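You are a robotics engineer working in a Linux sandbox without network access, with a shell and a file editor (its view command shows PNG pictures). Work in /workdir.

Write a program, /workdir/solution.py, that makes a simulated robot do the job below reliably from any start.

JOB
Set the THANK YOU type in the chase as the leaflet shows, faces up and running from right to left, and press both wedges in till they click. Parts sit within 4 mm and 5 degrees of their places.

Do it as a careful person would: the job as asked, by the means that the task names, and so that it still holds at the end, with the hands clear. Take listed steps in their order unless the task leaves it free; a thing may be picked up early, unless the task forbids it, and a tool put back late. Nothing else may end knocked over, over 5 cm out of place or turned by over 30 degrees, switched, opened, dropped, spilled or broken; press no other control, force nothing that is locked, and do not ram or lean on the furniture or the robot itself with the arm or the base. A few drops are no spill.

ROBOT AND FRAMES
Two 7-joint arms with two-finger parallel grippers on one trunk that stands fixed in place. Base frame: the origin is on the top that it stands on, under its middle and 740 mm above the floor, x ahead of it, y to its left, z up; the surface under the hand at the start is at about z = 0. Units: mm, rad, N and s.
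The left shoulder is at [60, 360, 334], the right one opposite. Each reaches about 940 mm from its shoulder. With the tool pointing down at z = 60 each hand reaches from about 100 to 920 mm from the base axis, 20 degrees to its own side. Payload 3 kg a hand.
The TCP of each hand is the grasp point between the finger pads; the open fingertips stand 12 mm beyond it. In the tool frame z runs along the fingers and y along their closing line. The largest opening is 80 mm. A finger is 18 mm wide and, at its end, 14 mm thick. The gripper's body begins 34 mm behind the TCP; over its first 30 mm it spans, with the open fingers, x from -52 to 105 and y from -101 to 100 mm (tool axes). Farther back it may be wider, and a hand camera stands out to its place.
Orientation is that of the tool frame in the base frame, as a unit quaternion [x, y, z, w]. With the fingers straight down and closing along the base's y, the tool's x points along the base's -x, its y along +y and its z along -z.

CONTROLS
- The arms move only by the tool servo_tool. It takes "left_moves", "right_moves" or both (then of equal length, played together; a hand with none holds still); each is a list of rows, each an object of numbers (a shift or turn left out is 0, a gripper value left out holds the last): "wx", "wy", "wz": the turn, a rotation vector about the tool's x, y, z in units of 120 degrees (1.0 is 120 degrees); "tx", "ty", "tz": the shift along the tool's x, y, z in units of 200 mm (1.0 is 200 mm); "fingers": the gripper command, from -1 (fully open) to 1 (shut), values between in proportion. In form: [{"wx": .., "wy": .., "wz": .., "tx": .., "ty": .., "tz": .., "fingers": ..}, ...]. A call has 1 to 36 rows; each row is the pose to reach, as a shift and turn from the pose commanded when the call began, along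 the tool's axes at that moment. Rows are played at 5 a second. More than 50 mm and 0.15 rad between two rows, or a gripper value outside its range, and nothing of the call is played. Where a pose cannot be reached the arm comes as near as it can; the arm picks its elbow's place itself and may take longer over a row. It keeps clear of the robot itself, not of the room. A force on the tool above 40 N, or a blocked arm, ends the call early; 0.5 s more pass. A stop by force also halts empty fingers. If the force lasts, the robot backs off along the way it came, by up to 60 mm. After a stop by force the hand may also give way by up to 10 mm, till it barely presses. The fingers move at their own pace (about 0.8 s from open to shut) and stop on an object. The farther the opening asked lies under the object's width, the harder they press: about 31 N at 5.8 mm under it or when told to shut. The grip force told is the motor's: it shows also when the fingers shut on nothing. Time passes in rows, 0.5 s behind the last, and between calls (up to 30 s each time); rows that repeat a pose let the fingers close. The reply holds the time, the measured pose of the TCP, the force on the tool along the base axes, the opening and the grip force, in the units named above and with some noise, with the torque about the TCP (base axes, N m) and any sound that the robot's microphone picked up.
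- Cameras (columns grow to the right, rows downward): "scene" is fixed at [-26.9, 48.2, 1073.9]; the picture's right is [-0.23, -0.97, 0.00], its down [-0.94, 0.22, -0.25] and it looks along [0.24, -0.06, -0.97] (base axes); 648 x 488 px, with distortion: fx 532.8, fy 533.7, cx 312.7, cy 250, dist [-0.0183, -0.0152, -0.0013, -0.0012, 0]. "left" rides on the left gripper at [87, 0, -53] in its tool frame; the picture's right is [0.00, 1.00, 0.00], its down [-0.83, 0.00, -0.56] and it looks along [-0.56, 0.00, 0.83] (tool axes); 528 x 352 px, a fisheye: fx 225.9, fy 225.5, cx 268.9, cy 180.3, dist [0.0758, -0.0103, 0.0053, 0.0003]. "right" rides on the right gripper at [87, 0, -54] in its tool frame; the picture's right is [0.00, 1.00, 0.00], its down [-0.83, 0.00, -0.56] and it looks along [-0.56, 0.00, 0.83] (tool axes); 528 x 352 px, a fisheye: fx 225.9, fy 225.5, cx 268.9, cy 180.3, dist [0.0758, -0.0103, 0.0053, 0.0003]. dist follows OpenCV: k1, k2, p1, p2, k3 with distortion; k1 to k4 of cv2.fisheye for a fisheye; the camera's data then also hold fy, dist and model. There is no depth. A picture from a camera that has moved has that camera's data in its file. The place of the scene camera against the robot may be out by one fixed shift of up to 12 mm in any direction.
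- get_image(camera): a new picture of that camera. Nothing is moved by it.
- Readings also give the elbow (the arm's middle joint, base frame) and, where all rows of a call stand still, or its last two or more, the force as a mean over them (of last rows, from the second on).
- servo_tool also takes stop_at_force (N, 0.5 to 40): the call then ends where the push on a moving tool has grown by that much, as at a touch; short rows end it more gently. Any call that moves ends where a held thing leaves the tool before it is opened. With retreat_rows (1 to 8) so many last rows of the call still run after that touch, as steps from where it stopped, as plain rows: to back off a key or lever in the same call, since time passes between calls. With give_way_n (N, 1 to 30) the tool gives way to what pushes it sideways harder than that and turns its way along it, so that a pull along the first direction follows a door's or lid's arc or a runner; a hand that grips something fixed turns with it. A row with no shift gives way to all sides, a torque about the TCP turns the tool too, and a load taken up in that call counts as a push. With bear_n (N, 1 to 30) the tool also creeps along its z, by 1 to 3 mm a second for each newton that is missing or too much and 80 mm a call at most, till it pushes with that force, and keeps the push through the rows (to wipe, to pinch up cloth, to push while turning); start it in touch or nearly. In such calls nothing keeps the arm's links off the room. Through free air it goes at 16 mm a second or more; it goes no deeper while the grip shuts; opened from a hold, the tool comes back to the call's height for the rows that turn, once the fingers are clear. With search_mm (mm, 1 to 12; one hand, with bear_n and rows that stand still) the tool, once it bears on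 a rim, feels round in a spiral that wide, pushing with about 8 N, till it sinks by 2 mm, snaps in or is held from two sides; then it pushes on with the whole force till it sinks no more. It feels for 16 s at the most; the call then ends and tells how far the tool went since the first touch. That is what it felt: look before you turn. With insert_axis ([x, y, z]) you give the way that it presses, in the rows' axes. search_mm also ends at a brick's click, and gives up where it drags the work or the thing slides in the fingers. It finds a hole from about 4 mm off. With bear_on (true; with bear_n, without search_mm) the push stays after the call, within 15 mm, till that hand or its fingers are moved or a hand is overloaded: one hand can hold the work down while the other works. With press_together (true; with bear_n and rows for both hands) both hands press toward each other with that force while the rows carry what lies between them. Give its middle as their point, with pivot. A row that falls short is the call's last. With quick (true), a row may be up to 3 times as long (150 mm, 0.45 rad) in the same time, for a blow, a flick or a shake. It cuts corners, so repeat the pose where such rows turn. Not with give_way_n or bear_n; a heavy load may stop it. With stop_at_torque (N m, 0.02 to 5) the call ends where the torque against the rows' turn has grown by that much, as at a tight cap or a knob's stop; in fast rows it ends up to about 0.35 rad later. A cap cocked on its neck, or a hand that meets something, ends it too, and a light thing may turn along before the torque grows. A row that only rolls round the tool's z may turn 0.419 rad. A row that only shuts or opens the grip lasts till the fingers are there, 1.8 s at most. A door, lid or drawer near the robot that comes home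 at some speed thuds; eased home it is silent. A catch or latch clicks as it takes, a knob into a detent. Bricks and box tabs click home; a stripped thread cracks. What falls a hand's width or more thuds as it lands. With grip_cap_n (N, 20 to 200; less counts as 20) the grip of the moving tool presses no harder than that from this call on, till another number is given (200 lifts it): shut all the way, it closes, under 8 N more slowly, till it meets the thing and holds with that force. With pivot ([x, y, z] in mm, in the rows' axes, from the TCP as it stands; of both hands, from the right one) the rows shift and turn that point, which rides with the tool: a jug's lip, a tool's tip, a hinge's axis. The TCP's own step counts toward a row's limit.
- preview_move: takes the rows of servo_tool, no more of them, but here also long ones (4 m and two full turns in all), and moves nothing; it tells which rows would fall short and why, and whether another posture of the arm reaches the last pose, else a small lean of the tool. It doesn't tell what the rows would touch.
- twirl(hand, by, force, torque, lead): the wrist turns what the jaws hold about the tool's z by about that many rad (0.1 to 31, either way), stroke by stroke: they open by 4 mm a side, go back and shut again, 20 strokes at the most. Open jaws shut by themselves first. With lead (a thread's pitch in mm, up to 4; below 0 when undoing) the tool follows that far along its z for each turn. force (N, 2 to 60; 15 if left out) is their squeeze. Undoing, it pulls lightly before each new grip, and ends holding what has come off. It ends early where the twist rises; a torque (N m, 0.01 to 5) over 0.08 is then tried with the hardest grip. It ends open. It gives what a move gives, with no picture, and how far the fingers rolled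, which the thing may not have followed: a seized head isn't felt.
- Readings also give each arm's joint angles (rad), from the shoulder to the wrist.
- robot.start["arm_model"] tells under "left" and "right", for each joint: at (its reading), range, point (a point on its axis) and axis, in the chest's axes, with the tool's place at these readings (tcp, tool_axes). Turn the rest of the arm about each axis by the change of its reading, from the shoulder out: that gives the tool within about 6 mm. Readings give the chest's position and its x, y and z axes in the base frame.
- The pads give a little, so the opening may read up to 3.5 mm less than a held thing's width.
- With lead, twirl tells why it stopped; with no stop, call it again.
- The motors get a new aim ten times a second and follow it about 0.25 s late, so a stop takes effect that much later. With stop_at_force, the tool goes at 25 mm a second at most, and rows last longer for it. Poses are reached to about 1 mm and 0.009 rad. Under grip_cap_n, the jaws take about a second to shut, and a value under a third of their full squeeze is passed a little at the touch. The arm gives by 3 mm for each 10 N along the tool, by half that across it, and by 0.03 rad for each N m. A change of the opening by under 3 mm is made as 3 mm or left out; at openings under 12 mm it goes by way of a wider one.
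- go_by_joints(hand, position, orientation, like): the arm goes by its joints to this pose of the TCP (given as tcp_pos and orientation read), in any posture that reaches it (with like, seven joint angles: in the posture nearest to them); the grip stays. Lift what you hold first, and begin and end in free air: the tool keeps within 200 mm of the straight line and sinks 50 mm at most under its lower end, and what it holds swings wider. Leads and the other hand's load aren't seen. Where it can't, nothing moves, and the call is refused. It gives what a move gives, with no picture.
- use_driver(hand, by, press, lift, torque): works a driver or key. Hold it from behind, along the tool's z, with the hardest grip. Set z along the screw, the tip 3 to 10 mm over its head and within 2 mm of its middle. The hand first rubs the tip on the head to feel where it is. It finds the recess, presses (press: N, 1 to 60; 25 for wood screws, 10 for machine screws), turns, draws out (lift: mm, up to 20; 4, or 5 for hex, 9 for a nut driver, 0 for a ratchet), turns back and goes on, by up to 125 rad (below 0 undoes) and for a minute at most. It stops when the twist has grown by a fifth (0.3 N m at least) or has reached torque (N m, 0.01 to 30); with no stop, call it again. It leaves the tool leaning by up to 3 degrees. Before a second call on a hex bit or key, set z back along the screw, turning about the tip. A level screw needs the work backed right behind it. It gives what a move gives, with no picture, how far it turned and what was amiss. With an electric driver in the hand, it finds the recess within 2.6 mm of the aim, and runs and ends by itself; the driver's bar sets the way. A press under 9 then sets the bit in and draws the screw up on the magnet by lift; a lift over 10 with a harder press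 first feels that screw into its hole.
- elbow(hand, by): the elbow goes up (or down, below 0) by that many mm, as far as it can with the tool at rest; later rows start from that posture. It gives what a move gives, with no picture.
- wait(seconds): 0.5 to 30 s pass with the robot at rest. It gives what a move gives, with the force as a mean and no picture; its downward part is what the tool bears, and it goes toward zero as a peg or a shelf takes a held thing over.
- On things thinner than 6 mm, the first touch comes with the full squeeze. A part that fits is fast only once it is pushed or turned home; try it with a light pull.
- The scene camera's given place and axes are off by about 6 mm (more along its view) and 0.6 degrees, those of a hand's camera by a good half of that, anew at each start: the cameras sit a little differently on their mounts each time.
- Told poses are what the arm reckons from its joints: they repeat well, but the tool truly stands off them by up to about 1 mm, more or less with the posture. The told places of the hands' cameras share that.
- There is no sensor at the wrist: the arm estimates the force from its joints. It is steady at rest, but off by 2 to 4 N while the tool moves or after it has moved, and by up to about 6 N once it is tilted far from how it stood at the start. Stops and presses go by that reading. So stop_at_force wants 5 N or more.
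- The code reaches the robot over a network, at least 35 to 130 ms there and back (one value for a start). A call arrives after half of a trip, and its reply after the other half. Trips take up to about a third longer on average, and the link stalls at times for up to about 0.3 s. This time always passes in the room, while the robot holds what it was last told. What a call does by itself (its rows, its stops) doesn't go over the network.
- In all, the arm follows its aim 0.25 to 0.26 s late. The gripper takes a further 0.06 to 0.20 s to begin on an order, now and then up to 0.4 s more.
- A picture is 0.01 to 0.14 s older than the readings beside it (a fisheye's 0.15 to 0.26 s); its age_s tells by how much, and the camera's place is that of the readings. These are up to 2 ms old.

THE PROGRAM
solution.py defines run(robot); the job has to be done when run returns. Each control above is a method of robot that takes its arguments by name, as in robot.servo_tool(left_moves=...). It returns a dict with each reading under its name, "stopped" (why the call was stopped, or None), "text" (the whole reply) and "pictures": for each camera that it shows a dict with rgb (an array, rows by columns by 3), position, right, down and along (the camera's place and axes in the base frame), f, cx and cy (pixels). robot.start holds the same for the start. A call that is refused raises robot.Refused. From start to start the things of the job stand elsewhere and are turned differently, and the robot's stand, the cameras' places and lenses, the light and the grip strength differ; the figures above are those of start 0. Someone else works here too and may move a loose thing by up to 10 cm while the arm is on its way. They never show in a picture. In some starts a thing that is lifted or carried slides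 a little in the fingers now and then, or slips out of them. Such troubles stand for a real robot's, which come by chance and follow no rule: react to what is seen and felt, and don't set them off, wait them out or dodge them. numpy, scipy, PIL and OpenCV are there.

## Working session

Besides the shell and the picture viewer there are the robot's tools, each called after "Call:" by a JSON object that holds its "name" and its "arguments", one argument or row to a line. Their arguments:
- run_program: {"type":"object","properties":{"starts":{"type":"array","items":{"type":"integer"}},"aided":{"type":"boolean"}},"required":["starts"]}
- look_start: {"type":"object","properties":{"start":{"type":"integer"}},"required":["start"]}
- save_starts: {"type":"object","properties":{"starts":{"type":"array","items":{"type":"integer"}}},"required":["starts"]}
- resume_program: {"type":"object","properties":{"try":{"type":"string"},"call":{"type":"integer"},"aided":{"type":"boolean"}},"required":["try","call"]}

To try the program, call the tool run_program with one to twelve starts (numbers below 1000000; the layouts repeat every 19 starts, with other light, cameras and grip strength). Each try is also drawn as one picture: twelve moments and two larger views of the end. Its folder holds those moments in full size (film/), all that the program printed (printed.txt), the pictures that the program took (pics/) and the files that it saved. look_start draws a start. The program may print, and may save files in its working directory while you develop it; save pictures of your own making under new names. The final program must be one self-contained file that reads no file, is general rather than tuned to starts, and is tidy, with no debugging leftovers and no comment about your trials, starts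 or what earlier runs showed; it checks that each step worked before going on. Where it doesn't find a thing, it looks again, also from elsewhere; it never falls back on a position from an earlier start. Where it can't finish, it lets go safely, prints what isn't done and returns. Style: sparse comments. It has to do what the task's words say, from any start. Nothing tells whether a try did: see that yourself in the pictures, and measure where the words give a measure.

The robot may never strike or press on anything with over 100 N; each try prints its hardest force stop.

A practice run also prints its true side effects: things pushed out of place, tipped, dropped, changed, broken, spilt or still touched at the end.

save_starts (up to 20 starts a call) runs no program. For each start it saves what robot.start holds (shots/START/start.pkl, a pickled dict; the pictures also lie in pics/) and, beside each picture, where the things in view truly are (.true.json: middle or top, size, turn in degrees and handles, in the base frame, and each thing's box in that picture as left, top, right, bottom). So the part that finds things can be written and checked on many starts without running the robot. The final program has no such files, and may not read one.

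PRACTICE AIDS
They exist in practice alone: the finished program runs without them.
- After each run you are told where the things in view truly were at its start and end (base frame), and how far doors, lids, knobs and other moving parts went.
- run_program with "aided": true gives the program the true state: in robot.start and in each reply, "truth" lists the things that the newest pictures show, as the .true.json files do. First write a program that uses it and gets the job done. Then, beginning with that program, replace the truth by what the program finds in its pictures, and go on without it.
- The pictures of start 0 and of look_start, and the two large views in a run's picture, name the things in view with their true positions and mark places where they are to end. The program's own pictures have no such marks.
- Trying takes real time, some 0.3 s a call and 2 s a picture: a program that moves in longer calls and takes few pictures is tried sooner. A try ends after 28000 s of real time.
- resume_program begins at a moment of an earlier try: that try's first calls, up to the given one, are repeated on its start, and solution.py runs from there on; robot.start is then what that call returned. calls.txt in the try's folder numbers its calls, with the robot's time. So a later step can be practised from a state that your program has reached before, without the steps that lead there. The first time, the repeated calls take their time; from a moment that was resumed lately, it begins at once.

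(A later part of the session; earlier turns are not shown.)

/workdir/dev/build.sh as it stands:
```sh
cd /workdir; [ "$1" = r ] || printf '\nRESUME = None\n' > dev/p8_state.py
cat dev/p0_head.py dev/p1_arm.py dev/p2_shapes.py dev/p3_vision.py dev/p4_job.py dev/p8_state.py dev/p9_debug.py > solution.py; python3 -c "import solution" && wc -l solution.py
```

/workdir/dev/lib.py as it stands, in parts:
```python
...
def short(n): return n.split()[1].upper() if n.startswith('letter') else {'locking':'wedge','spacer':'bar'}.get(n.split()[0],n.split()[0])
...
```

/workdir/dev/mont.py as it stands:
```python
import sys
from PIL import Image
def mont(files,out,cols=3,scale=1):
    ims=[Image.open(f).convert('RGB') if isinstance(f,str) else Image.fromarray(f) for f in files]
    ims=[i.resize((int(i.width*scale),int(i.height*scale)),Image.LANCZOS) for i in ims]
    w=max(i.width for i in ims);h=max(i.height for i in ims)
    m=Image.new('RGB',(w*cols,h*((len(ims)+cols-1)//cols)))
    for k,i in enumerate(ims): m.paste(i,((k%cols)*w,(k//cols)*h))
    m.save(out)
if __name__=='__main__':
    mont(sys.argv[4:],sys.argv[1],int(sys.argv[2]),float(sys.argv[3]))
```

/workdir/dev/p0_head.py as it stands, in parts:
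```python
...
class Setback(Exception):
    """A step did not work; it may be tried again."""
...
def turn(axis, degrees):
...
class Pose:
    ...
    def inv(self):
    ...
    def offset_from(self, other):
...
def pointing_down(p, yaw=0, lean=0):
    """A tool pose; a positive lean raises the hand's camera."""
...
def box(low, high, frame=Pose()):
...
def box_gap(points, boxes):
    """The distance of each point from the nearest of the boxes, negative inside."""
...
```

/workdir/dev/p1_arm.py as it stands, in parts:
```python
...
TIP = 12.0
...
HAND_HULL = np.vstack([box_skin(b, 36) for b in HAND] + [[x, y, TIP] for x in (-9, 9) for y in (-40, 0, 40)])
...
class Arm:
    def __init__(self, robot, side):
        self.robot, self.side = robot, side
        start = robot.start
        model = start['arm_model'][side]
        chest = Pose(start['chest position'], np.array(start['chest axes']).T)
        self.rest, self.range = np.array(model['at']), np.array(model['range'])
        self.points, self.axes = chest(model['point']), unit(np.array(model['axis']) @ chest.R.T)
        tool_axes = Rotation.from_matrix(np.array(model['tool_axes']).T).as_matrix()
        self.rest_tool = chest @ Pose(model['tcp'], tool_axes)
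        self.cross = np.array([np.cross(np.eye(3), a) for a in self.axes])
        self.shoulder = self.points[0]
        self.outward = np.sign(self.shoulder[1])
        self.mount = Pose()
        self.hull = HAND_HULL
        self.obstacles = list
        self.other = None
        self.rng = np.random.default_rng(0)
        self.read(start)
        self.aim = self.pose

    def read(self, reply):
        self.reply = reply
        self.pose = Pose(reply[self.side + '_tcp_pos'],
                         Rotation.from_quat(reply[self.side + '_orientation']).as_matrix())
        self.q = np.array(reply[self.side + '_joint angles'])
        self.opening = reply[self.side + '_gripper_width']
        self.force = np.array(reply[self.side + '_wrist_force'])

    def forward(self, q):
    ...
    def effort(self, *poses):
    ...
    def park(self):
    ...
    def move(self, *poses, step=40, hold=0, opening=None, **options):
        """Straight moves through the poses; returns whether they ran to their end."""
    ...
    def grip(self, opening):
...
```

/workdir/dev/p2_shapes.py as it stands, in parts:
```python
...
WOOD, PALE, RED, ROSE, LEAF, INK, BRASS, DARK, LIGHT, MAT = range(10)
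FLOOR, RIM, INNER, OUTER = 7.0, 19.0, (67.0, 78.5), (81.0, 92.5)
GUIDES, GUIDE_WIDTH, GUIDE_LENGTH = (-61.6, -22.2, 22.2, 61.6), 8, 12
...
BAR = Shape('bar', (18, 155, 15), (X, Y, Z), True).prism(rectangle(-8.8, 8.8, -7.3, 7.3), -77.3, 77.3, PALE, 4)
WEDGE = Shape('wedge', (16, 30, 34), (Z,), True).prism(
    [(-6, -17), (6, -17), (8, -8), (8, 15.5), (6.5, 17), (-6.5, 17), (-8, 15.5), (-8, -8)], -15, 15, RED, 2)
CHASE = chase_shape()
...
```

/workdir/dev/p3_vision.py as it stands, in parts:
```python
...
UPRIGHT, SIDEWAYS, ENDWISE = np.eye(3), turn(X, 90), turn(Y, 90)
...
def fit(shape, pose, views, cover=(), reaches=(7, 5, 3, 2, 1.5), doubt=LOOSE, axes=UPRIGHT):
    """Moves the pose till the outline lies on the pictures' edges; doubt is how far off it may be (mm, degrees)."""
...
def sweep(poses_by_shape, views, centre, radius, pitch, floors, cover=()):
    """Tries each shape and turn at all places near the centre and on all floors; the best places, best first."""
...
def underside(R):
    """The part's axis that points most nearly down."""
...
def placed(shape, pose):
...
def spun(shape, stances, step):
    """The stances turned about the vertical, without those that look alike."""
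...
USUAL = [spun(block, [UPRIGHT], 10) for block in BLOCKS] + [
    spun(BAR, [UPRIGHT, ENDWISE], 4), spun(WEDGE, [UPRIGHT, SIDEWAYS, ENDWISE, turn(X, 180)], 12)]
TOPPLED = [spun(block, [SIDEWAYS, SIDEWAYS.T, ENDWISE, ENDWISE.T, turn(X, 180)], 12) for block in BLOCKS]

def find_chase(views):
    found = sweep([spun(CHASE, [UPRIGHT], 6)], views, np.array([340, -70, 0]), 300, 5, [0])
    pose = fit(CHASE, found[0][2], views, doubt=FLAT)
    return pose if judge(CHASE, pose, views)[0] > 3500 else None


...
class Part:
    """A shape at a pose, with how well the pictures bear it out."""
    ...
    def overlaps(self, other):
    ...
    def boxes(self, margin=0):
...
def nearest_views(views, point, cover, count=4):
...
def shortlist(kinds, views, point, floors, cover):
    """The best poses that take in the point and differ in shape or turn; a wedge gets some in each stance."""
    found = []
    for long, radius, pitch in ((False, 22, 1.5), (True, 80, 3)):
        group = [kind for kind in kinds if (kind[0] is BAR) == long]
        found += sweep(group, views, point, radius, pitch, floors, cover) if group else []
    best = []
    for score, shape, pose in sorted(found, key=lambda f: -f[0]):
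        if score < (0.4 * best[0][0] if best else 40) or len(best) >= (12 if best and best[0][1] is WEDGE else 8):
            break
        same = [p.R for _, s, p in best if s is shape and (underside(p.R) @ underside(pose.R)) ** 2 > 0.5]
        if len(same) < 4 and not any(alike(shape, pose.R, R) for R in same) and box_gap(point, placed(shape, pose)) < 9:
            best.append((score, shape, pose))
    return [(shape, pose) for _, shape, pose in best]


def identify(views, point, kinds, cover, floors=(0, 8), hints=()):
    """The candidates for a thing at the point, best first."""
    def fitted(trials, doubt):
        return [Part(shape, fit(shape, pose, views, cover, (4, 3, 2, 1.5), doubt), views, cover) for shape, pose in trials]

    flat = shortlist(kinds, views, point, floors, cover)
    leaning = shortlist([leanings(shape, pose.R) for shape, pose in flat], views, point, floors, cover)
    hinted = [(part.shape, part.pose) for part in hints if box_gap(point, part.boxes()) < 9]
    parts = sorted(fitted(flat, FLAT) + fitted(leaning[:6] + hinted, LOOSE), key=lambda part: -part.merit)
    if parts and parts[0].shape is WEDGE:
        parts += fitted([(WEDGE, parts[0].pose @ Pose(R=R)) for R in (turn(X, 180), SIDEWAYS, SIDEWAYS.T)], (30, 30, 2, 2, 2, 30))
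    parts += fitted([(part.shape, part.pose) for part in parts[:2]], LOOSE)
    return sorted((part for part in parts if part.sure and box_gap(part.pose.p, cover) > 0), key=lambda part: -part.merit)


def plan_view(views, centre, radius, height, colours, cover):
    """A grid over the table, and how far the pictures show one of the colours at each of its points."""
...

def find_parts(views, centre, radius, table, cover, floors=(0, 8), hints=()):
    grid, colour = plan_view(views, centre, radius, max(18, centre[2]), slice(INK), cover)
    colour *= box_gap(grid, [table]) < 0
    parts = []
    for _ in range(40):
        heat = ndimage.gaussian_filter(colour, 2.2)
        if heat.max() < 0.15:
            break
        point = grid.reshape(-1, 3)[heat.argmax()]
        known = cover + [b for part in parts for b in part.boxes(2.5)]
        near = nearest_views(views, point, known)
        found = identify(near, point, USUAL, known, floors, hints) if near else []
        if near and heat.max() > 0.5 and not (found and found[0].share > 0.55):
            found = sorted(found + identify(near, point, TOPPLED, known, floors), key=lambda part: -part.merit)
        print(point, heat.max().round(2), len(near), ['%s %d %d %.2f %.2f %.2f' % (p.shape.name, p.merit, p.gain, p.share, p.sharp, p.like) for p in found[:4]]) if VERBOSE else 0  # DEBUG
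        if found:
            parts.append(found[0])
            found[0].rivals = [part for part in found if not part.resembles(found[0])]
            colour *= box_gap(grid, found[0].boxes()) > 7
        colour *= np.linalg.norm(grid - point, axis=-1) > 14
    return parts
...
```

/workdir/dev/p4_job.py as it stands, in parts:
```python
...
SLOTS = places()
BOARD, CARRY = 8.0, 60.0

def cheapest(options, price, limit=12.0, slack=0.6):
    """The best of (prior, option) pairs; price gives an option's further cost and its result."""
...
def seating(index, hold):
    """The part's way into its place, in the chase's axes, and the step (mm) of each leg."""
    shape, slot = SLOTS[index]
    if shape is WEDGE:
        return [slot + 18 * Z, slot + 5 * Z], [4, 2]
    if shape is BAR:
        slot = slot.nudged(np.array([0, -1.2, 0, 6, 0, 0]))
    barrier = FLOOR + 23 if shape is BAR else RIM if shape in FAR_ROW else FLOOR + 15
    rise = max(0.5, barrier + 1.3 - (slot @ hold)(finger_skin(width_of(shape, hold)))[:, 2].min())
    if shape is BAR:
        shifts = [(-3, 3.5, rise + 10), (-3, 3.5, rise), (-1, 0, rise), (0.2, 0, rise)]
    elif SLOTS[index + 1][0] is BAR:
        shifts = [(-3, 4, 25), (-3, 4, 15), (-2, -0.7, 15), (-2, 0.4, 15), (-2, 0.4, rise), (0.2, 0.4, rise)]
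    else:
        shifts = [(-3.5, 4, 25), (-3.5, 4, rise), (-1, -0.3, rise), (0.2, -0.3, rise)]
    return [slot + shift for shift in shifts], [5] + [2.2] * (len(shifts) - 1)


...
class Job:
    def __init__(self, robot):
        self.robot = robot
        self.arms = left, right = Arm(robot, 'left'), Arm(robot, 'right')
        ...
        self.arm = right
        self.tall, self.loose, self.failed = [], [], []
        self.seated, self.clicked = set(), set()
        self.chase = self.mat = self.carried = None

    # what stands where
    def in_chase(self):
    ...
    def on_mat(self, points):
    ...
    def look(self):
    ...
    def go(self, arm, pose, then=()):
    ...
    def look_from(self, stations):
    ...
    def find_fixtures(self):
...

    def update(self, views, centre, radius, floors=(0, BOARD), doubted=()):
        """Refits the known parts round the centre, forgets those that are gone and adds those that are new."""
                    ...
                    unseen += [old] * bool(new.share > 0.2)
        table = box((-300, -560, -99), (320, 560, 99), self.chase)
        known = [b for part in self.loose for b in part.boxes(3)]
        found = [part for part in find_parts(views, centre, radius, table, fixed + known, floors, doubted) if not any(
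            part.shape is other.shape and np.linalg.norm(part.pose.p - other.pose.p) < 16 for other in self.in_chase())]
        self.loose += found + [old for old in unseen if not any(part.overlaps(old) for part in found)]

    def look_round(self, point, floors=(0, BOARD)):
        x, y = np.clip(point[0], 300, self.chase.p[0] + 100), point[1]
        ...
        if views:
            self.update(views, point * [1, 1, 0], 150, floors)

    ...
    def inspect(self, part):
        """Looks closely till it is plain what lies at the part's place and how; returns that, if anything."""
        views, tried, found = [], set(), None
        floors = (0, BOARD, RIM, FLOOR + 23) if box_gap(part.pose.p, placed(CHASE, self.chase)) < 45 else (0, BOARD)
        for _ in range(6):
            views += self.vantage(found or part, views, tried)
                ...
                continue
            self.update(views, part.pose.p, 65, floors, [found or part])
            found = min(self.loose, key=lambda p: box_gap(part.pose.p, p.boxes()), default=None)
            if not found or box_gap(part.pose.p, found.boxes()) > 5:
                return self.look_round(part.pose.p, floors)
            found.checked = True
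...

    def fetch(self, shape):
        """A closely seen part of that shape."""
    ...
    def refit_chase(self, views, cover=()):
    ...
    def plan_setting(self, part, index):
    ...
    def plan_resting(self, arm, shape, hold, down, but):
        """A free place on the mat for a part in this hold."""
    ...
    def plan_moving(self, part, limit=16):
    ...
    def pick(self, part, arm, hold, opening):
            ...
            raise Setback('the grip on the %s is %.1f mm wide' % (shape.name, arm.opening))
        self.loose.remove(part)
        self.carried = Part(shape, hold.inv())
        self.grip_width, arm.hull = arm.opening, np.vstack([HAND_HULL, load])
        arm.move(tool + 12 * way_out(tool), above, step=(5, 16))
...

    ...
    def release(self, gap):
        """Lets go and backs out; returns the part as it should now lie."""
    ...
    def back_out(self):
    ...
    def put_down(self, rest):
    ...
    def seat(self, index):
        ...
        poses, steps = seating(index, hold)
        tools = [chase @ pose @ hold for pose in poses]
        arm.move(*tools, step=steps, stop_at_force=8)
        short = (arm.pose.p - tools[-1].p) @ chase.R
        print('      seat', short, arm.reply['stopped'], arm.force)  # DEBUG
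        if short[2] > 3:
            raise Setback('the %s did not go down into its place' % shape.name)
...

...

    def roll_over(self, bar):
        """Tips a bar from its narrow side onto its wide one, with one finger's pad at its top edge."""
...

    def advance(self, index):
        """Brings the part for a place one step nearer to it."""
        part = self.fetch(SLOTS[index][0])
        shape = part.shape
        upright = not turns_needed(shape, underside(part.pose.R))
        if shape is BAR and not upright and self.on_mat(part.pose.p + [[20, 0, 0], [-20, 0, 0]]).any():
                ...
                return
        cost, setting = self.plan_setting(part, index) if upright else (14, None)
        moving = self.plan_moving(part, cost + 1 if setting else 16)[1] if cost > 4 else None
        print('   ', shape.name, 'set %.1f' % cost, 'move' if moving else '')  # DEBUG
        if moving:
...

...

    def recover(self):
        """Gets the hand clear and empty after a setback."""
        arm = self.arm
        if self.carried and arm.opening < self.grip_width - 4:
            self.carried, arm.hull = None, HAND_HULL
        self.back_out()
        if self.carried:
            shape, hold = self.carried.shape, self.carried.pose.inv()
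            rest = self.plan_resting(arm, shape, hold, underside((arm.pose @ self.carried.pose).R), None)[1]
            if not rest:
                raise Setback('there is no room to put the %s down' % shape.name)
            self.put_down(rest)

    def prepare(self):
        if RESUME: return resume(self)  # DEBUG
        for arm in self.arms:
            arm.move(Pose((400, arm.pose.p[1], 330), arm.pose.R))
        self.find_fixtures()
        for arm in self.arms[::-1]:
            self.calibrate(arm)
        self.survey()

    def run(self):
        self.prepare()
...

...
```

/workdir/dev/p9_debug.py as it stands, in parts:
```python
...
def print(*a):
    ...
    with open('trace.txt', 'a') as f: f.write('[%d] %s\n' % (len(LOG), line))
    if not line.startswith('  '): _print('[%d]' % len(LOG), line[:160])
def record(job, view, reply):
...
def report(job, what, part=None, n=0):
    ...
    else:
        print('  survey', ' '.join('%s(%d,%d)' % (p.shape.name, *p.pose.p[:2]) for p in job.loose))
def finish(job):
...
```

View /workdir/pics/b.png

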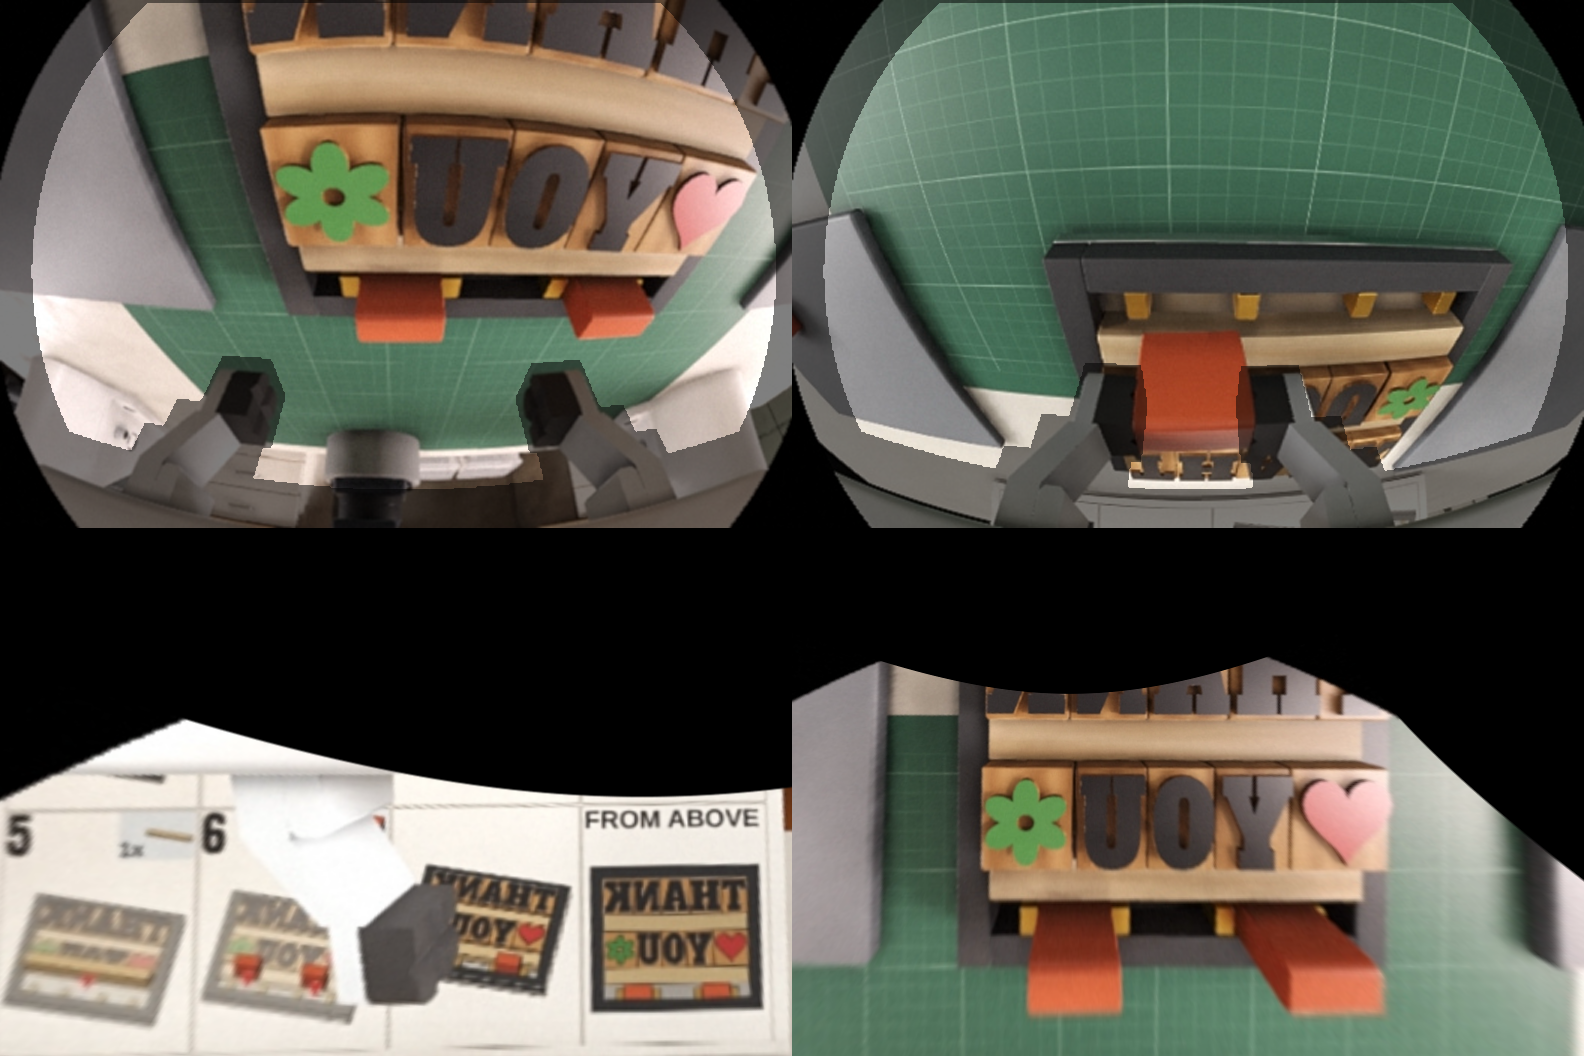

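```bash
cd /workdir; python3 - <<'EOF'
def rep(a,b):
    global s
    assert s.count(a)==1,a
    s=s.replace(a,b)
s=open('dev/p1_arm.py').read()
rep("        self.force = np.array(reply[self.side + '_wrist_force'])\n","""        self.clicks += any(sound in str(reply.get('heard')) for sound in ('snap', 'click'))
        self.force = np.array(reply[self.side + '_wrist_force'])  # DEBUG
        if 'heard' in reply.get('text', ''): print('      heard', reply.get('heard'))  # DEBUG
""")
rep("        self.other = None\n","        self.other = None\n        self.clicks = 0\n")
open('dev/p1_arm.py','w').write(s)

s=open('dev/p3_vision.py').read()
rep('''

def find_chase(views):''','''

def tumbled(shape):
    """All the ways in which the shape may have come to lean on something."""
    if shape is BAR:
        return [spun(BAR, [turn(X, pitch) @ turn(Y, roll) for roll in (0, 45, 90, 135)], 4) for pitch in (0, 7, 14)]
    stances = [UPRIGHT, SIDEWAYS, SIDEWAYS.T, ENDWISE, ENDWISE.T, turn(X, 180)]
    return [spun(shape, [turn(axis, tilt) @ R for R in stances], 15) for axis in (X, Y) for tilt in (-23, 23, 45)]


def find_chase(views):''')
rep('''    found = []
    for long, radius, pitch in ((False, 22, 1.5), (True, 80, 3)):
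        group = [kind for kind in kinds if (kind[0] is BAR) == long]
        found += sweep(group, views, point, radius, pitch, floors, cover) if group else []
''','''    found = []
    for long, radius, pitch in ((False, 22, 1.5), (True, 80, 3)):
        group = [kind for kind in kinds if (kind[0] is BAR) == long]
        batches = np.cumsum([len(turns) for _, turns in group]) * len(floors) * (1 + 2 * long) // 1500
        for batch in set(batches):
            found += sweep([kind for kind, b in zip(group, batches) if b == batch], views, point, radius, pitch, floors, cover)
''')
a=s.index("def find_parts"); b=s.index("        print(point, heat")
s=s[:a]+'''def find_parts(views, centre, radius, chase, cover, hints, dropped):
    """The parts that lie round the centre; those that were dropped may lean in any way."""
    grid, colour = plan_view(views, centre, radius, max(18, centre[2]), slice(INK), cover)
    colour *= box_gap(grid, [box((-300, -560, -99), (320, 560, 99), chase)]) < 0
    parts = []
    for _ in range(40):
        heat = ndimage.gaussian_filter(colour, 2.2)
        if heat.max() < 0.15:
            break
        point = grid.reshape(-1, 3)[heat.argmax()]
        floors = (0, BOARD, RIM, FLOOR + 23) if box_gap(point, placed(CHASE, chase)) < 35 else (0, BOARD)
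        known = cover + [b for part in parts for b in part.boxes(2.5)]
        near, found = nearest_views(views, point, known), []
        for kinds in [USUAL, TOPPLED, *map(tumbled, dropped)] if near else []:
            found = sorted(found + identify(near, point, kinds, known, floors, hints), key=lambda part: -part.merit)
            if heat.max() < 0.4 or found and found[0].share > 0.6 and found[0].sharp > 0.45:
                break
'''+s[b:]
rep("def identify(views, point, kinds, cover, floors=(0, 8), hints=()):","def identify(views, point, kinds, cover, floors=(0, BOARD), hints=()):")
open('dev/p3_vision.py','w').write(s)
s=open('dev/p2_shapes.py').read()
rep("FLOOR, RIM, INNER, OUTER = 7.0, 19.0, (67.0, 78.5), (81.0, 92.5)","BOARD, FLOOR, RIM, INNER, OUTER = 8.0, 7.0, 19.0, (67.0, 78.5), (81.0, 92.5)")
open('dev/p2_shapes.py','w').write(s)

s=open('dev/p4_job.py').read()
rep("BOARD, CARRY = 8.0, 60.0","CARRY = 60.0")
rep("        return [slot + 18 * Z, slot + 5 * Z], [4, 2]\n","        return [slot + shift for shift in ((-6, 0, 24), (-6, 0, 13.3), (2, 0, 13.3), (-0.3, 0, 13.3), (0, 0, 5))], [5, 2, 2, 2, 2]\n")
rep("[(-3, 4, 25), (-3, 4, 15), (-2, -0.7, 15), (-2, 0.4, 15), (-2, 0.4, rise), (0.2, 0.4, rise)]","[(-6, 4, 25), (-6, 4, 16.5), (-6, -0.7, 16.5), (-6, 0.4, 16.5), (-6, 0.4, rise), (0.2, 0.4, rise)]")
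rep("[(-3.5, 4, 25), (-3.5, 4, rise), (-1, -0.3, rise), (0.2, -0.3, rise)]","[(-7, 5, 25), (-7, 5, rise), (-1, -0.3, rise), (0.2, -0.3, rise)]")
rep("self.tall, self.loose, self.failed = [], [], []","self.tall, self.loose, self.failed, self.dropped = [], [], [], []")
rep("        self.chase = self.mat = self.carried = None\n","        self.chase = self.mat = self.carried = self.grip_width = None\n        self.audited = True\n")
rep("def update(self, views, centre, radius, floors=(0, BOARD), doubted=()):","def update(self, views, centre, radius, doubted=()):")
rep('''        table = box((-300, -560, -99), (320, 560, 99), self.chase)
        known = [b for part in self.loose for b in part.boxes(3)]
        found = [part for part in find_parts(views, centre, radius, table, fixed + known, floors, doubted) if not any(
''','''        known = fixed + [b for part in self.loose for b in part.boxes(3)]
        found = [part for part in find_parts(views, centre, radius, self.chase, known, doubted, self.dropped) if not any(
''')
rep("def look_round(self, point, floors=(0, BOARD)):","def look_round(self, point):")
rep("150, floors)","150)")
rep("        floors = (0, BOARD, RIM, FLOOR + 23) if box_gap(part.pose.p, placed(CHASE, self.chase)) < 45 else (0, BOARD)\n","")
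rep("65, floors, [found or part])","65, [found or part])")
rep("self.look_round(part.pose.p, floors)","self.look_round(part.pose.p)")
rep('''        self.loose.remove(part)
        self.carried =''','''        self.loose.remove(part)
        self.dropped = [other for other in self.dropped if other is not shape]
        self.carried =''')
rep('''        tools = [chase @ pose @ hold for pose in poses]
''','''        tools, clicks = [chase @ pose @ hold for pose in poses], arm.clicks
''')
a=s.index("        if short[2] > 3:"); b=s.index("    def roll_over")
s=s[:a]+'''        if short[2] > (6 if shape is WEDGE else 3):
            raise Setback('the %s did not go down into its place' % shape.name)
        if shape is WEDGE:
            arm.move(arm.aim, hold=14, bear_n=28, insert_axis=(-Z @ arm.aim.R).tolist())
            if arm.clicks > clicks:
                self.clicked.add(index)
        self.release(3)
        views = [self.look()]
        chase = self.refit_chase(views, placed(shape, self.chase @ SLOTS[index][1]))
        if not self.sits(index, views, chase):
            self.dropped.append(shape)
            raise Setback('the %s does not sit in its place' % shape.name)
        self.seated.add(index)

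    def press(self, index):
        """Presses a wedge that stands in its place home with the shut fingers."""
        top = self.chase(SLOTS[index][1](17 * Z)) + TIP * Z
        heading = self.chase.offset_from(Pose())[5]
        options = [(0, (arm, pointing_down(top, heading + yaw))) for arm in self.arms for yaw in (0, 180)]
        _, choice = cheapest(options, lambda arm, tool: (arm.effort(tool + 40 * Z, tool), (arm, tool)))
        if not choice:
            raise Setback('the wedge is out of reach')
        arm, tool = choice
        self.go(arm, tool + 40 * Z, [tool])
        clicks = arm.clicks
        arm.grip(0)
        arm.move(tool + 18 * Z, tool, step=(5, 1.5), stop_at_force=6)
        arm.move(arm.aim, hold=14, bear_n=30)
        if arm.clicks == clicks and not arm.reply['stopped']:
            arm.move(arm.aim + -10 * Z, step=1, hold=3)
        if arm.clicks == clicks:
            raise Setback('the wedge did not click')
        self.clicked.add(index)
        self.back_out()

    def sits(self, index, views, chase, strict=False):
        """Whether the views show a place's part in it; before the wedges are in, it may still lie a little loose."""
        shape, slot = SLOTS[index]
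        cover = placed(CHASE, chase) + [b for i in self.seated - {index} for b in placed(SLOTS[i][0], chase @ SLOTS[i][1])]
        proud = 6 if shape is WEDGE and not strict else 0
        seen = max((Part(shape, fit(shape, chase @ (slot + shift), views, cover, (5, 3, 2, 1.5), (5, 5, 1 + proud, 1.5, 1.5, 5)), views, cover)
                    for shift in {(0, 0, 0), (0, 0, proud), (-4 * (shape is BAR), 0, 0)}), key=lambda part: part.merit)
        error = (chase.inv() @ seen.pose).offset_from(slot)
        print('      sits', shape.name, error, '%.2f %.2f %.2f' % (seen.share, seen.sharp, seen.like))  # DEBUG
        limits = (3.5, 3.5, 3, 4.5, 4.5, 4.5) if strict else (6.5, 4, 3 + 2 * proud, 6, 6, 6)
        return seen.share > 0.3 and seen.sharp > 0.25 and (np.abs(error) < limits).all()

    def audit(self):
        """Looks the chase over: what has fallen into it, and whether all that was set still sits in its place."""
        arm = self.arms[1]
        stations = [(arm, pointing_down(self.chase((x, y, 105)), yaw, lean))
                    for x, y, yaw, lean in ((20, -45, 0, 20), (20, 45, 0, 20), (0, 20, 90, 15), (-40, 0, 170, 10))]
        views = self.look_from(stations)
        if len(views) < 2:
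            raise Setback('the chase could not be looked over')
        try:
            chase = self.refit_chase(views)
        except Setback:
            self.find_fixtures()
            chase = self.refit_chase(views)
        complete = len(self.clicked) == 2
        for index in range(min(max(self.seated, default=-1) + 2, len(SLOTS))):
            if self.sits(index, views, chase, complete):
                self.seated.add(index)
            else:
                self.seated.discard(index)
                self.clicked.discard(index)
        self.loose = [part for part in self.loose if not any(part.overlaps(other) for other in self.in_chase())]
        self.update(views, self.chase.p, 150)
        self.audited = True
        report(self, 'audit')  # DEBUG

'''+s[b:]
rep('''        part = self.fetch(SLOTS[index][0])
        shape = part.shape
''','''        strays = [part for part in self.loose if box_gap(part.pose.p, placed(CHASE, self.chase)) < 25
                  and (np.abs(self.chase.inv()(part.pose.p)[:2]) < OUTER).all()]
        part = self.inspect(min(strays, key=lambda p: p.pose.p @ (1, -0.2, -3))) if strays else self.fetch(SLOTS[index][0])
        if not part:
            return
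        shape = part.shape
''')
rep('''        cost, setting = self.plan_setting(part, index) if upright else (14, None)
        moving = self.plan_moving(part, cost + 1 if setting else 16)[1] if cost > 4 else None
''','''        due = upright and shape is SLOTS[index][0] and len(strays) < 2
        cost, setting = self.plan_setting(part, index) if due else (14, None)
        awkward = not setting or cost > 4 and not self.on_mat(part.pose.p)
        moving = self.plan_moving(part, cost + 1 if setting else 16)[1] if awkward else None
''')
a=s.index("    def recover"); b=s.index("    def prepare")
s=s[:a]+'''    def recover(self):
        """Gets the hand clear and empty after a setback, and looks for what it has lost."""
        arm, place = self.arm, self.arm.pose.p
        lost = self.carried and arm.opening < self.grip_width - 4
        if lost:
            self.dropped.append(self.carried.shape)
            self.carried, arm.hull = None, HAND_HULL
        if np.linalg.norm((place - self.chase.p)[:2]) < 170:
            self.audited = False
        self.back_out()
        if lost:
            self.look_round(place)
        elif self.carried:
            shape, hold = self.carried.shape, self.carried.pose.inv()
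            rest = self.plan_resting(arm, shape, hold, underside((arm.pose @ self.carried.pose).R), None)[1]
            if not rest:
                raise Setback('there is no room to put the %s down' % shape.name)
            self.put_down(rest)

'''+s[b:]
a=s.index("    def run(self):")
s=s[:a]+'''    def step(self):
        """Does the next thing that is due; returns False when there is none."""
        if self.chase is None or self.mat is None:
            self.prepare()
        unpressed = [i for i in self.seated - self.clicked if SLOTS[i][0] is WEDGE]
        if not self.audited:
            self.audit()
        elif unpressed:
            self.press(unpressed[0])
        elif len(self.seated) < len(SLOTS):
            self.advance(min(set(range(len(SLOTS))) - self.seated))
        else:
            self.audit()
            return len(self.seated) < len(SLOTS)
        return True

    def run(self):
        setbacks, troubled = 0, False
        for _ in range(120):
            try:
                if troubled and self.mat:
                    self.recover()
                troubled = False
                if setbacks > 12 or not self.step():
                    break
            except (Setback, self.robot.Refused) as setback:
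                print('Setback:', setback)
                setbacks, troubled = setbacks + 1, True
                if setbacks > 16:
                    break
        self.withdraw()
        for index, (shape, _) in enumerate(SLOTS):
            if index not in self.seated:
                print('Not done: the %s is not set.' % shape.name)
            elif shape is WEDGE and index not in self.clicked:
                print('Not done: a wedge has not clicked.')

    def withdraw(self):
        """Sets down whatever is still in the hand and takes both arms clear."""
        try:
            if self.carried:
                self.arm.move(self.arm.aim + -self.arm.aim.p[2] * Z, step=10, stop_at_force=7)
                self.grip_width = self.arm.opening
                self.release(6)
            for arm in self.arms:
                arm.park()
        except (Setback, self.robot.Refused) as setback:
            print('The arms are not parked:', setback)


def run(robot):
    job = Job(robot)
    try:
        job.run()
    finally:
        finish(job)  # DEBUG
'''
open('dev/p4_job.py','w').write(s)
s=open('dev/p9_debug.py').read()
rep("print('  survey', ","print('  ' + what, sorted(job.seated), ")
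rep("    if not line.startswith('  '): _print","    if not line.startswith(('  ', 'Not done', 'other p', 'refused')): _print")
open('dev/p9_debug.py','w').write(s)
EOF
sh dev/build.sh
```

```text
1605 solution.py
```

Call:
{"name": "run_program", "arguments": {
  "starts": [2,6,8,15],
  "aided": true
}}

```text
start 2: the program ran to its end; ended at 1298 s after 615 calls; force stops 0; side effects: none; picture: runs/019_start2/film.png
truly, at the start (base frame, mm): letter t block middle [350.0, 244.0, 20.0], turned -90.0 degrees; letter h block middle [274.0, 112.0, 20.0], turned -90.0 degrees; letter a block middle [418.0, 361.0, 16.0], turned 58.0 degrees; letter n block middle [434.0, 187.0, 20.0], turned 76.0 degrees; letter k block middle [190.0, 172.0, 12.0], turned 79.0 degrees; spacer bar middle [422.0, -315.0, 16.0], turned -100.0 degrees; heart ornament middle [485.0, 292.0, 16.0], turned 171.0 degrees; letter y block middle [428.0, 275.0, 20.0], turned -17.0 degrees; letter o block middle [417.0, 102.0, 20.0], turned -107.0 degrees; letter u block middle [184.0, 267.0, 12.0], turned -5.0 degrees; flower ornament middle [274.0, 178.0, 20.0], turned -90.0 degrees; spacer bar middle [345.0, -383.0, 16.0], turned -111.0 degrees; locking wedge middle [299.0, -230.0, 16.0], turned 154.0 degrees; locking wedge middle [239.0, -295.0, 12.0], turned 77.0 degrees; type leaflet middle [613.0, -150.0, 133.0], turned -90.0 degrees; type chase middle [340.0, -70.0, 10.0], turned -90.0 degrees
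truly, at the end (base frame, mm): letter t block middle [387.0, -134.0, 19.0], turned -90.0 degrees; letter h block middle [387.0, -103.0, 19.0], turned -90.0 degrees; letter a block middle [387.0, -71.0, 19.0], turned -90.0 degrees; letter n block middle [387.0, -40.0, 19.0], turned -90.0 degrees; letter k block middle [387.0, -9.0, 19.0], turned -90.0 degrees; spacer bar middle [358.0, -69.0, 15.0], turned 90.0 degrees; heart ornament middle [329.0, -129.0, 19.0], turned -90.0 degrees; letter y block middle [329.0, -96.0, 19.0], turned -90.0 degrees; letter o block middle [329.0, -68.0, 19.0], turned 90.0 degrees; letter u block middle [329.0, -42.0, 19.0], turned -90.0 degrees; flower ornament middle [329.0, -10.0, 19.0], turned -90.0 degrees; spacer bar middle [299.0, -70.0, 15.0], turned -90.0 degrees; locking wedge middle [281.0, -112.0, 24.0], turned 90.0 degrees; locking wedge middle [281.0, -28.0, 24.0], turned -89.0 degrees
[101] Setback: stopped (left hand): the held thing left the tool; the commanded pose is now the measured one
[169] end: seated 14 clicked 2 time 1298 cpu 210

start 6: the program ran to its end; ended at 4776 s after 1884 calls; force stops 0; side effects: none; picture: runs/019_start6/film.png
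truly, at the start (base frame, mm): letter t block middle [356.0, 236.0, 20.0], turned -92.0 degrees; letter h block middle [276.0, 107.0, 20.0], turned -92.0 degrees; letter a block middle [462.0, 295.0, 20.0], turned -178.0 degrees; letter n block middle [430.0, 168.0, 20.0], turned -92.0 degrees; letter k block middle [196.0, 305.0, 12.0], turned 16.0 degrees; spacer bar middle [417.0, -194.0, 9.0], turned 177.0 degrees; heart ornament middle [354.0, 170.0, 20.0], turned -92.0 degrees; letter y block middle [470.0, 255.0, 20.0], turned 94.0 degrees; letter o block middle [422.0, 109.0, 20.0], turned 46.0 degrees; letter u block middle [280.0, 239.0, 20.0], turned -92.0 degrees; flower ornament middle [186.0, 195.0, 12.0], turned 167.0 degrees; spacer bar middle [351.0, -331.0, 16.0], turned 100.0 degrees; locking wedge middle [241.0, -232.0, 12.0], turned -5.0 degrees; locking wedge middle [262.0, -335.0, 16.0], turned 18.0 degrees; type leaflet middle [613.0, -151.0, 133.0], turned -91.0 degrees; type chase middle [340.0, -70.0, 10.0], turned -90.0 degrees
truly, at the end (base frame, mm): letter t block middle [387.0, -134.0, 19.0], turned -90.0 degrees; letter h block middle [387.0, -103.0, 19.0], turned -90.0 degrees; letter a block middle [387.0, -71.0, 19.0], turned -90.0 degrees; letter n block middle [387.0, -40.0, 19.0], turned -90.0 degrees; letter k block middle [386.0, -9.0, 19.0], turned -90.0 degrees; spacer bar middle [213.0, 25.0, 9.0], turned 90.0 degrees; heart ornament middle [354.0, 170.0, 20.0], turned -92.0 degrees; letter y block middle [470.0, 255.0, 20.0], turned 94.0 degrees; letter o block middle [422.0, 109.0, 20.0], turned 46.0 degrees; letter u block middle [280.0, 239.0, 20.0], turned -92.0 degrees; flower ornament middle [186.0, 195.0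, 12.0], turned 167.0 degrees; spacer bar middle [351.0, -331.0, 16.0], turned 100.0 degrees; locking wedge middle [241.0, -232.0, 12.0], turned -5.0 degrees; locking wedge middle [262.0, -335.0, 16.0], turned 18.0 degrees
[463] end: seated 5 clicked 0 time 4775 cpu 554

start 8: the program ran to its end; ended at 760 s after 392 calls; force stops 0; side effects: none; picture: runs/019_start8/film.png
truly, at the start (base frame, mm): letter t block middle [405.0, 149.0, 20.0], turned -174.0 degrees; letter h block middle [274.0, 12.0, 20.0], turned -90.0 degrees; letter a block middle [486.0, 114.0, 16.0], turned -142.0 degrees; letter n block middle [450.0, 49.0, 20.0], turned -109.0 degrees; letter k block middle [186.0, 231.0, 12.0], turned 169.0 degrees; spacer bar middle [255.0, -530.0, 14.0], turned 10.0 degrees; heart ornament middle [350.0, 78.0, 20.0], turned -90.0 degrees; letter y block middle [464.0, 253.0, 18.0], turned 125.0 degrees; letter o block middle [465.0, -36.0, 17.0], turned -26.0 degrees; letter u block middle [181.0, 99.0, 12.0], turned 35.0 degrees; flower ornament middle [274.0, 78.0, 20.0], turned -90.0 degrees; spacer bar middle [382.0, -400.0, 16.0], turned -127.0 degrees; locking wedge middle [292.0, -330.0, 16.0], turned 47.0 degrees; locking wedge middle [295.0, -465.0, 25.0], turned -90.0 degrees; type leaflet middle [602.0, -184.0, 133.0], turned -91.0 degrees; furniture board middle [350.0, -420.0, 4.0], turned -90.0 degrees
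truly, at the end (base frame, mm): letter t block middle [387.0, -235.0, 19.0], turned -90.0 degrees; letter h block middle [387.0, -204.0, 19.0], turned -90.0 degrees; letter a block middle [387.0, -171.0, 19.0], turned -90.0 degrees; letter n block middle [387.0, -141.0, 19.0], turned -90.0 degrees; letter k block middle [387.0, -110.0, 19.0], turned -90.0 degrees; spacer bar middle [300.0, -170.0, 15.0], turned 90.0 degrees; heart ornament middle [329.0, -229.0, 19.0], turned -90.0 degrees; letter y block middle [329.0, -196.0, 19.0], turned -90.0 degrees; letter o block middle [329.0, -168.0, 19.0], turned -90.0 degrees; letter u block middle [329.0, -142.0, 19.0], turned -90.0 degrees; flower ornament middle [329.0, -110.0, 19.0], turned -90.0 degrees; spacer bar middle [358.0, -170.0, 15.0], turned -90.0 degrees; locking wedge middle [282.0, -212.0, 24.0], turned 89.0 degrees; locking wedge middle [282.0, -128.0, 24.0], turned -91.0 degrees; furniture board middle [350.0, -420.0, 4.0], turned -90.0 degrees
[106] end: seated 14 clicked 2 time 760 cpu 79

start 15: the program ran to its end; ended at 1094 s after 546 calls; force stops 1, the hardest at 44 N; side effects: none; picture: runs/019_start15/film.png
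truly, at the start (base frame, mm): letter t block middle [350.0, 244.0, 20.0], turned -90.0 degrees; letter h block middle [274.0, 112.0, 20.0], turned -90.0 degrees; letter a block middle [457.0, 318.0, 20.0], turned 92.0 degrees; letter n block middle [426.0, 178.0, 20.0], turned -90.0 degrees; letter k block middle [274.0, 310.0, 20.0], turned -90.0 degrees; spacer bar middle [452.0, -380.0, 14.0], turned 119.0 degrees; heart ornament middle [437.0, 256.0, 20.0], turned 110.0 degrees; letter y block middle [486.0, 164.0, 15.0], turned 176.0 degrees; letter o block middle [469.0, 51.0, 13.0], turned -94.0 degrees; letter u block middle [197.0, 243.0, 12.0], turned 159.0 degrees; flower ornament middle [274.0, 178.0, 20.0], turned -90.0 degrees; spacer bar middle [408.0, -230.0, 16.0], turned 25.0 degrees; locking wedge middle [244.0, -229.0, 13.0], turned 150.0 degrees; locking wedge middle [258.0, -403.0, 16.0], turned 25.0 degrees; type leaflet middle [618.0, -41.0, 133.0], turned -90.0 degrees; type board middle [350.0, 210.0, 4.0], turned -90.0 degrees
truly, at the end (base frame, mm): letter t block middle [387.0, -134.0, 19.0], turned -90.0 degrees; letter h block middle [387.0, -103.0, 19.0], turned -90.0 degrees; letter a block middle [387.0, -71.0, 19.0], turned -90.0 degrees; letter n block middle [387.0, -40.0, 19.0], turned -90.0 degrees; letter k block middle [387.0, -8.0, 19.0], turned -90.0 degrees; spacer bar middle [300.0, -70.0, 15.0], turned 90.0 degrees; heart ornament middle [329.0, -129.0, 19.0], turned -90.0 degrees; letter y block middle [329.0, -96.0, 19.0], turned -90.0 degrees; letter o block middle [329.0, -68.0, 19.0], turned 90.0 degrees; letter u block middle [329.0, -42.0, 19.0], turned -90.0 degrees; flower ornament middle [329.0,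 -11.0, 19.0], turned -90.0 degrees; spacer bar middle [358.0, -70.0, 15.0], turned -90.0 degrees; locking wedge middle [281.0, -112.0, 24.0], turned 90.0 degrees; locking wedge middle [281.0, -28.0, 24.0], turned 90.0 degrees
[121] Setback: the wedge did not go down into its place
[130] Setback: the wedge did not go down into its place
[144] end: seated 14 clicked 2 time 1094 cpu 117
```

```bash
cd /workdir; grep -v "chase \[" runs/019_start6/trace.txt | cut -c1-150 | sed -n '/^\[5[0-9]\]/,/^\[72\]/p' | tail -22; echo; grep -v "chase \[" runs/019_start15/trace.txt | cut -c1-190 | sed -n '/^\[11[5-9]\]/,/^\[140\]/p' | grep -v "sits [A-Zhf]"; python3 dev/rl.py 019_start15 1 121 130 139; cp pics/b.png pics/a.png;  python3 dev/rl.py 019_start6 1 58 61 62; python3 -c "
import cv2,numpy as np; cv2.imwrite('pics/b.png',np.vstack([cv2.imread('pics/a.png'),cv2.imread('pics/b.png')]))"
```

```text
[50]     K set 9.0 move
[51]       pre-grasp [-0.2  0.4  0.5] 0.80 0.51
[52]       in hand [ 0.3 -0.1  0.1  0.1 -0.6 -0.1] 0.00 0.81
[52]       put down [-0.1  0.1  0.1] stopped in row 19 (left hand): the force on the tool changed by as much as was asked; the commanded pose now lies
[54]     seen K [ 180.6 -167.5   11.5] yaw 135 tilt 0 0.74 0.64 rival 0.38 2 | true letter k block [ 0.6 -0.5 -0.5] yaw 135 tilt 0
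[54]     K set 1.1 
[55]       pre-grasp [-0.9  0.5  0.2] 0.76 0.57
[56]       in hand [-0.3  0.4 -1.3  0.  -0.6  0. ] 1.00 0.48
[56]       seat [-0.3 -0.3 -0.2] None [-1.6  0.4 -0.5]
[57]       sits K [-0.1  0.1  0.1 -0.8 -0.5  0. ] 0.69 0.57 0.78
[59]     seen bar [ 417.1 -194.     9. ] yaw -2 tilt 89 0.98 0.58 rival 0.71 2 | true spacer bar [0.1 0.  0. ] yaw 177 tilt 90
[59]     bar set 14.0 move
[60]       pre-grasp [ 0.3 -0.1 -0.3] 1.00 0.34
[61]       in hand [-0.3  0.9 -1.4  0.1  0.9 -0.8] 0.94 0.75
[61]       put down [-0.2 -0.2  1.5] stopped in row 18 (left hand): the force on the tool changed by as much as was asked; the commanded pose now lies
[63]     seen bar [ 148.6 -165.9    9. ] yaw 45 tilt 89 0.99 0.95 rival 0.87 2 | true spacer bar [ 0.6  0.1 -0. ] yaw 44 tilt 90
[65]     seen bar [ 152.5 -170.     9. ] yaw 45 tilt 90 1.00 0.93 rival 0.82 2 | true spacer bar [ 0.5 -0.  -0. ] yaw 45 tilt 90
[67]     seen bar [ 156.7 -174.1    8.5] yaw 46 tilt 89 1.00 0.97 rival 0.70 2 | true spacer bar [ 0.7 -0.1 -0.5] yaw 45 tilt 90
[69]     seen bar [ 160.6 -177.9    9. ] yaw 46 tilt 89 0.99 0.94 rival 0.70 2 | true spacer bar [ 0.6 -0.9 -0. ] yaw 46 tilt 90
[69]     bar set 14.0 
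[71]     seen bar [ 164.  -179.6   17. ] yaw 45 tilt 89 0.84 0.40 rival 0.57 2 | true spacer bar [ 4.  -2.6  8. ] yaw 46 tilt 90
[72]       pre-grasp [-3.3  1.5  1. ] 0.97 0.74

[115]     seen wedge [ 258.3 -403.3   16. ] yaw -154 tilt 89 0.92 0.80 rival 0.92 2 | true locking wedge [ 0.3 -0.3 -0. ] yaw 25 tilt 90
[115]     wedge set 14.0 move
[116]       pre-grasp [ 0.2 -1.  -0.7] 0.96 0.81
[117]       in hand [ 0.2  0.4  1.8 -0.1  0.5  0.1] 0.95 0.90
[117]       put down [ 0.8 -0.1 -0.4] None
[119]     seen wedge [214.2 122.3  17.4] yaw -89 tilt 8 0.95 0.78 rival 0.85 2 | true locking wedge [1.2 0.3 0.4] yaw -90 tilt 0
[119]     wedge set 0.1 
[120]       pre-grasp [-0.6 -2.7 -6.2] 0.93 0.50
[121]       in hand [ 0.1 -0.3 -0.8  0.   0.6 -0. ] 0.95 0.51
[121]       seat [-0.1  1.1  7.2] stopped in row 18 (right hand): the force on the tool changed by as much as was asked; the commanded pose now lies on the row's line, as far along as the to
[121] Setback: the wedge did not go down into its place
[122]       in hand [-0.6  0.1  1.3 -0.1 -2.7  0. ] 0.94 0.78
[122]       put down [0.1 0.7 0.2] stopped in row 17 (right hand): the force on the tool changed by as much as was asked; the commanded pose now lies on the row's line, as far along as the t
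[126]       sits bar [-0.1  0.  -0.  -0.1 -0.  -0.1] 0.99 0.66 0.70
[126]       sits bar [-0.1  0.2 -0.4 -0.1 -0.7  0.3] 0.97 0.82 0.70
[126]       sits wedge [-0.2 -0.3  0.3  0.4 -0.8  0.1] 0.90 0.76 0.70
[126]       sits wedge [ 2.2  0.4 -1.6  0.  -0.   0.2] -0.98 0.01 0.70
[126]   audit [0, 1, 2, 3, 4, 5, 6, 7, 8, 9, 10, 11, 12] wedge(212,58)
[128]     seen wedge [212.5  59.3  17.2] yaw -88 tilt 8 0.96 0.77 rival 0.84 2 | true locking wedge [1.5 0.3 0.2] yaw -90 tilt 0
[128]     wedge set 0.1 
[129]       pre-grasp [-0.  -1.8 -7.7] 0.91 0.49
[130]       in hand [-0.1  0.  -2.2  0.  -0.4 -0. ] 0.89 0.28
[130]       seat [-0.2 -0.2  7.4] stopped in row 19 (right hand): the force on the tool changed by as much as was asked; the commanded pose now lies on the row's line, as far along as the to
[130] Setback: the wedge did not go down into its place
[131]       in hand [-0.3 -0.8  1.4  0.2 -1.3 -0.1] 0.98 0.73
[131]       put down [-0.  -0.7 -0.3] None
[135]       sits bar [ 0.5  0.  -0.7  0.2 -2.6  0. ] 0.98 0.66 0.70
[135]       sits bar [-0.1  0.1 -0.3  0.2 -0.4  0.1] 0.98 0.78 0.70
[135]       sits wedge [-0.3 -0.4  0.1  0.4 -0.8  0.2] 0.91 0.78 0.70
[135]       sits wedge [ 1.2 -0.6  1.7  0.  -0.   0.1] -0.98 0.01 0.70
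[135]   audit [0, 1, 2, 3, 4, 5, 6, 7, 8, 9, 10, 11, 12] wedge(212,57)
[137]     seen wedge [214.   56.4  17.3] yaw -88 tilt 6 0.93 0.78 rival 0.87 2 | true locking wedge [ 1.  -0.6  0.3] yaw 91 tilt 0
[137]     wedge set 0.9 
[138]       pre-grasp [-1.3  0.9  5.5] 0.93 0.57
[139]       in hand [-0.1 -0.2 -2.2 -0.   0.8  0. ] 0.97 0.57
[139]       seat [-0.1  0.4 -0.1] None [-0.8 -0.7 -1.4]
[139]       heard snap
[140]       sits wedge [-0.6 -0.   0.2 -1.6 -0.1 -1.5] 0.94 0.63 0.70
```

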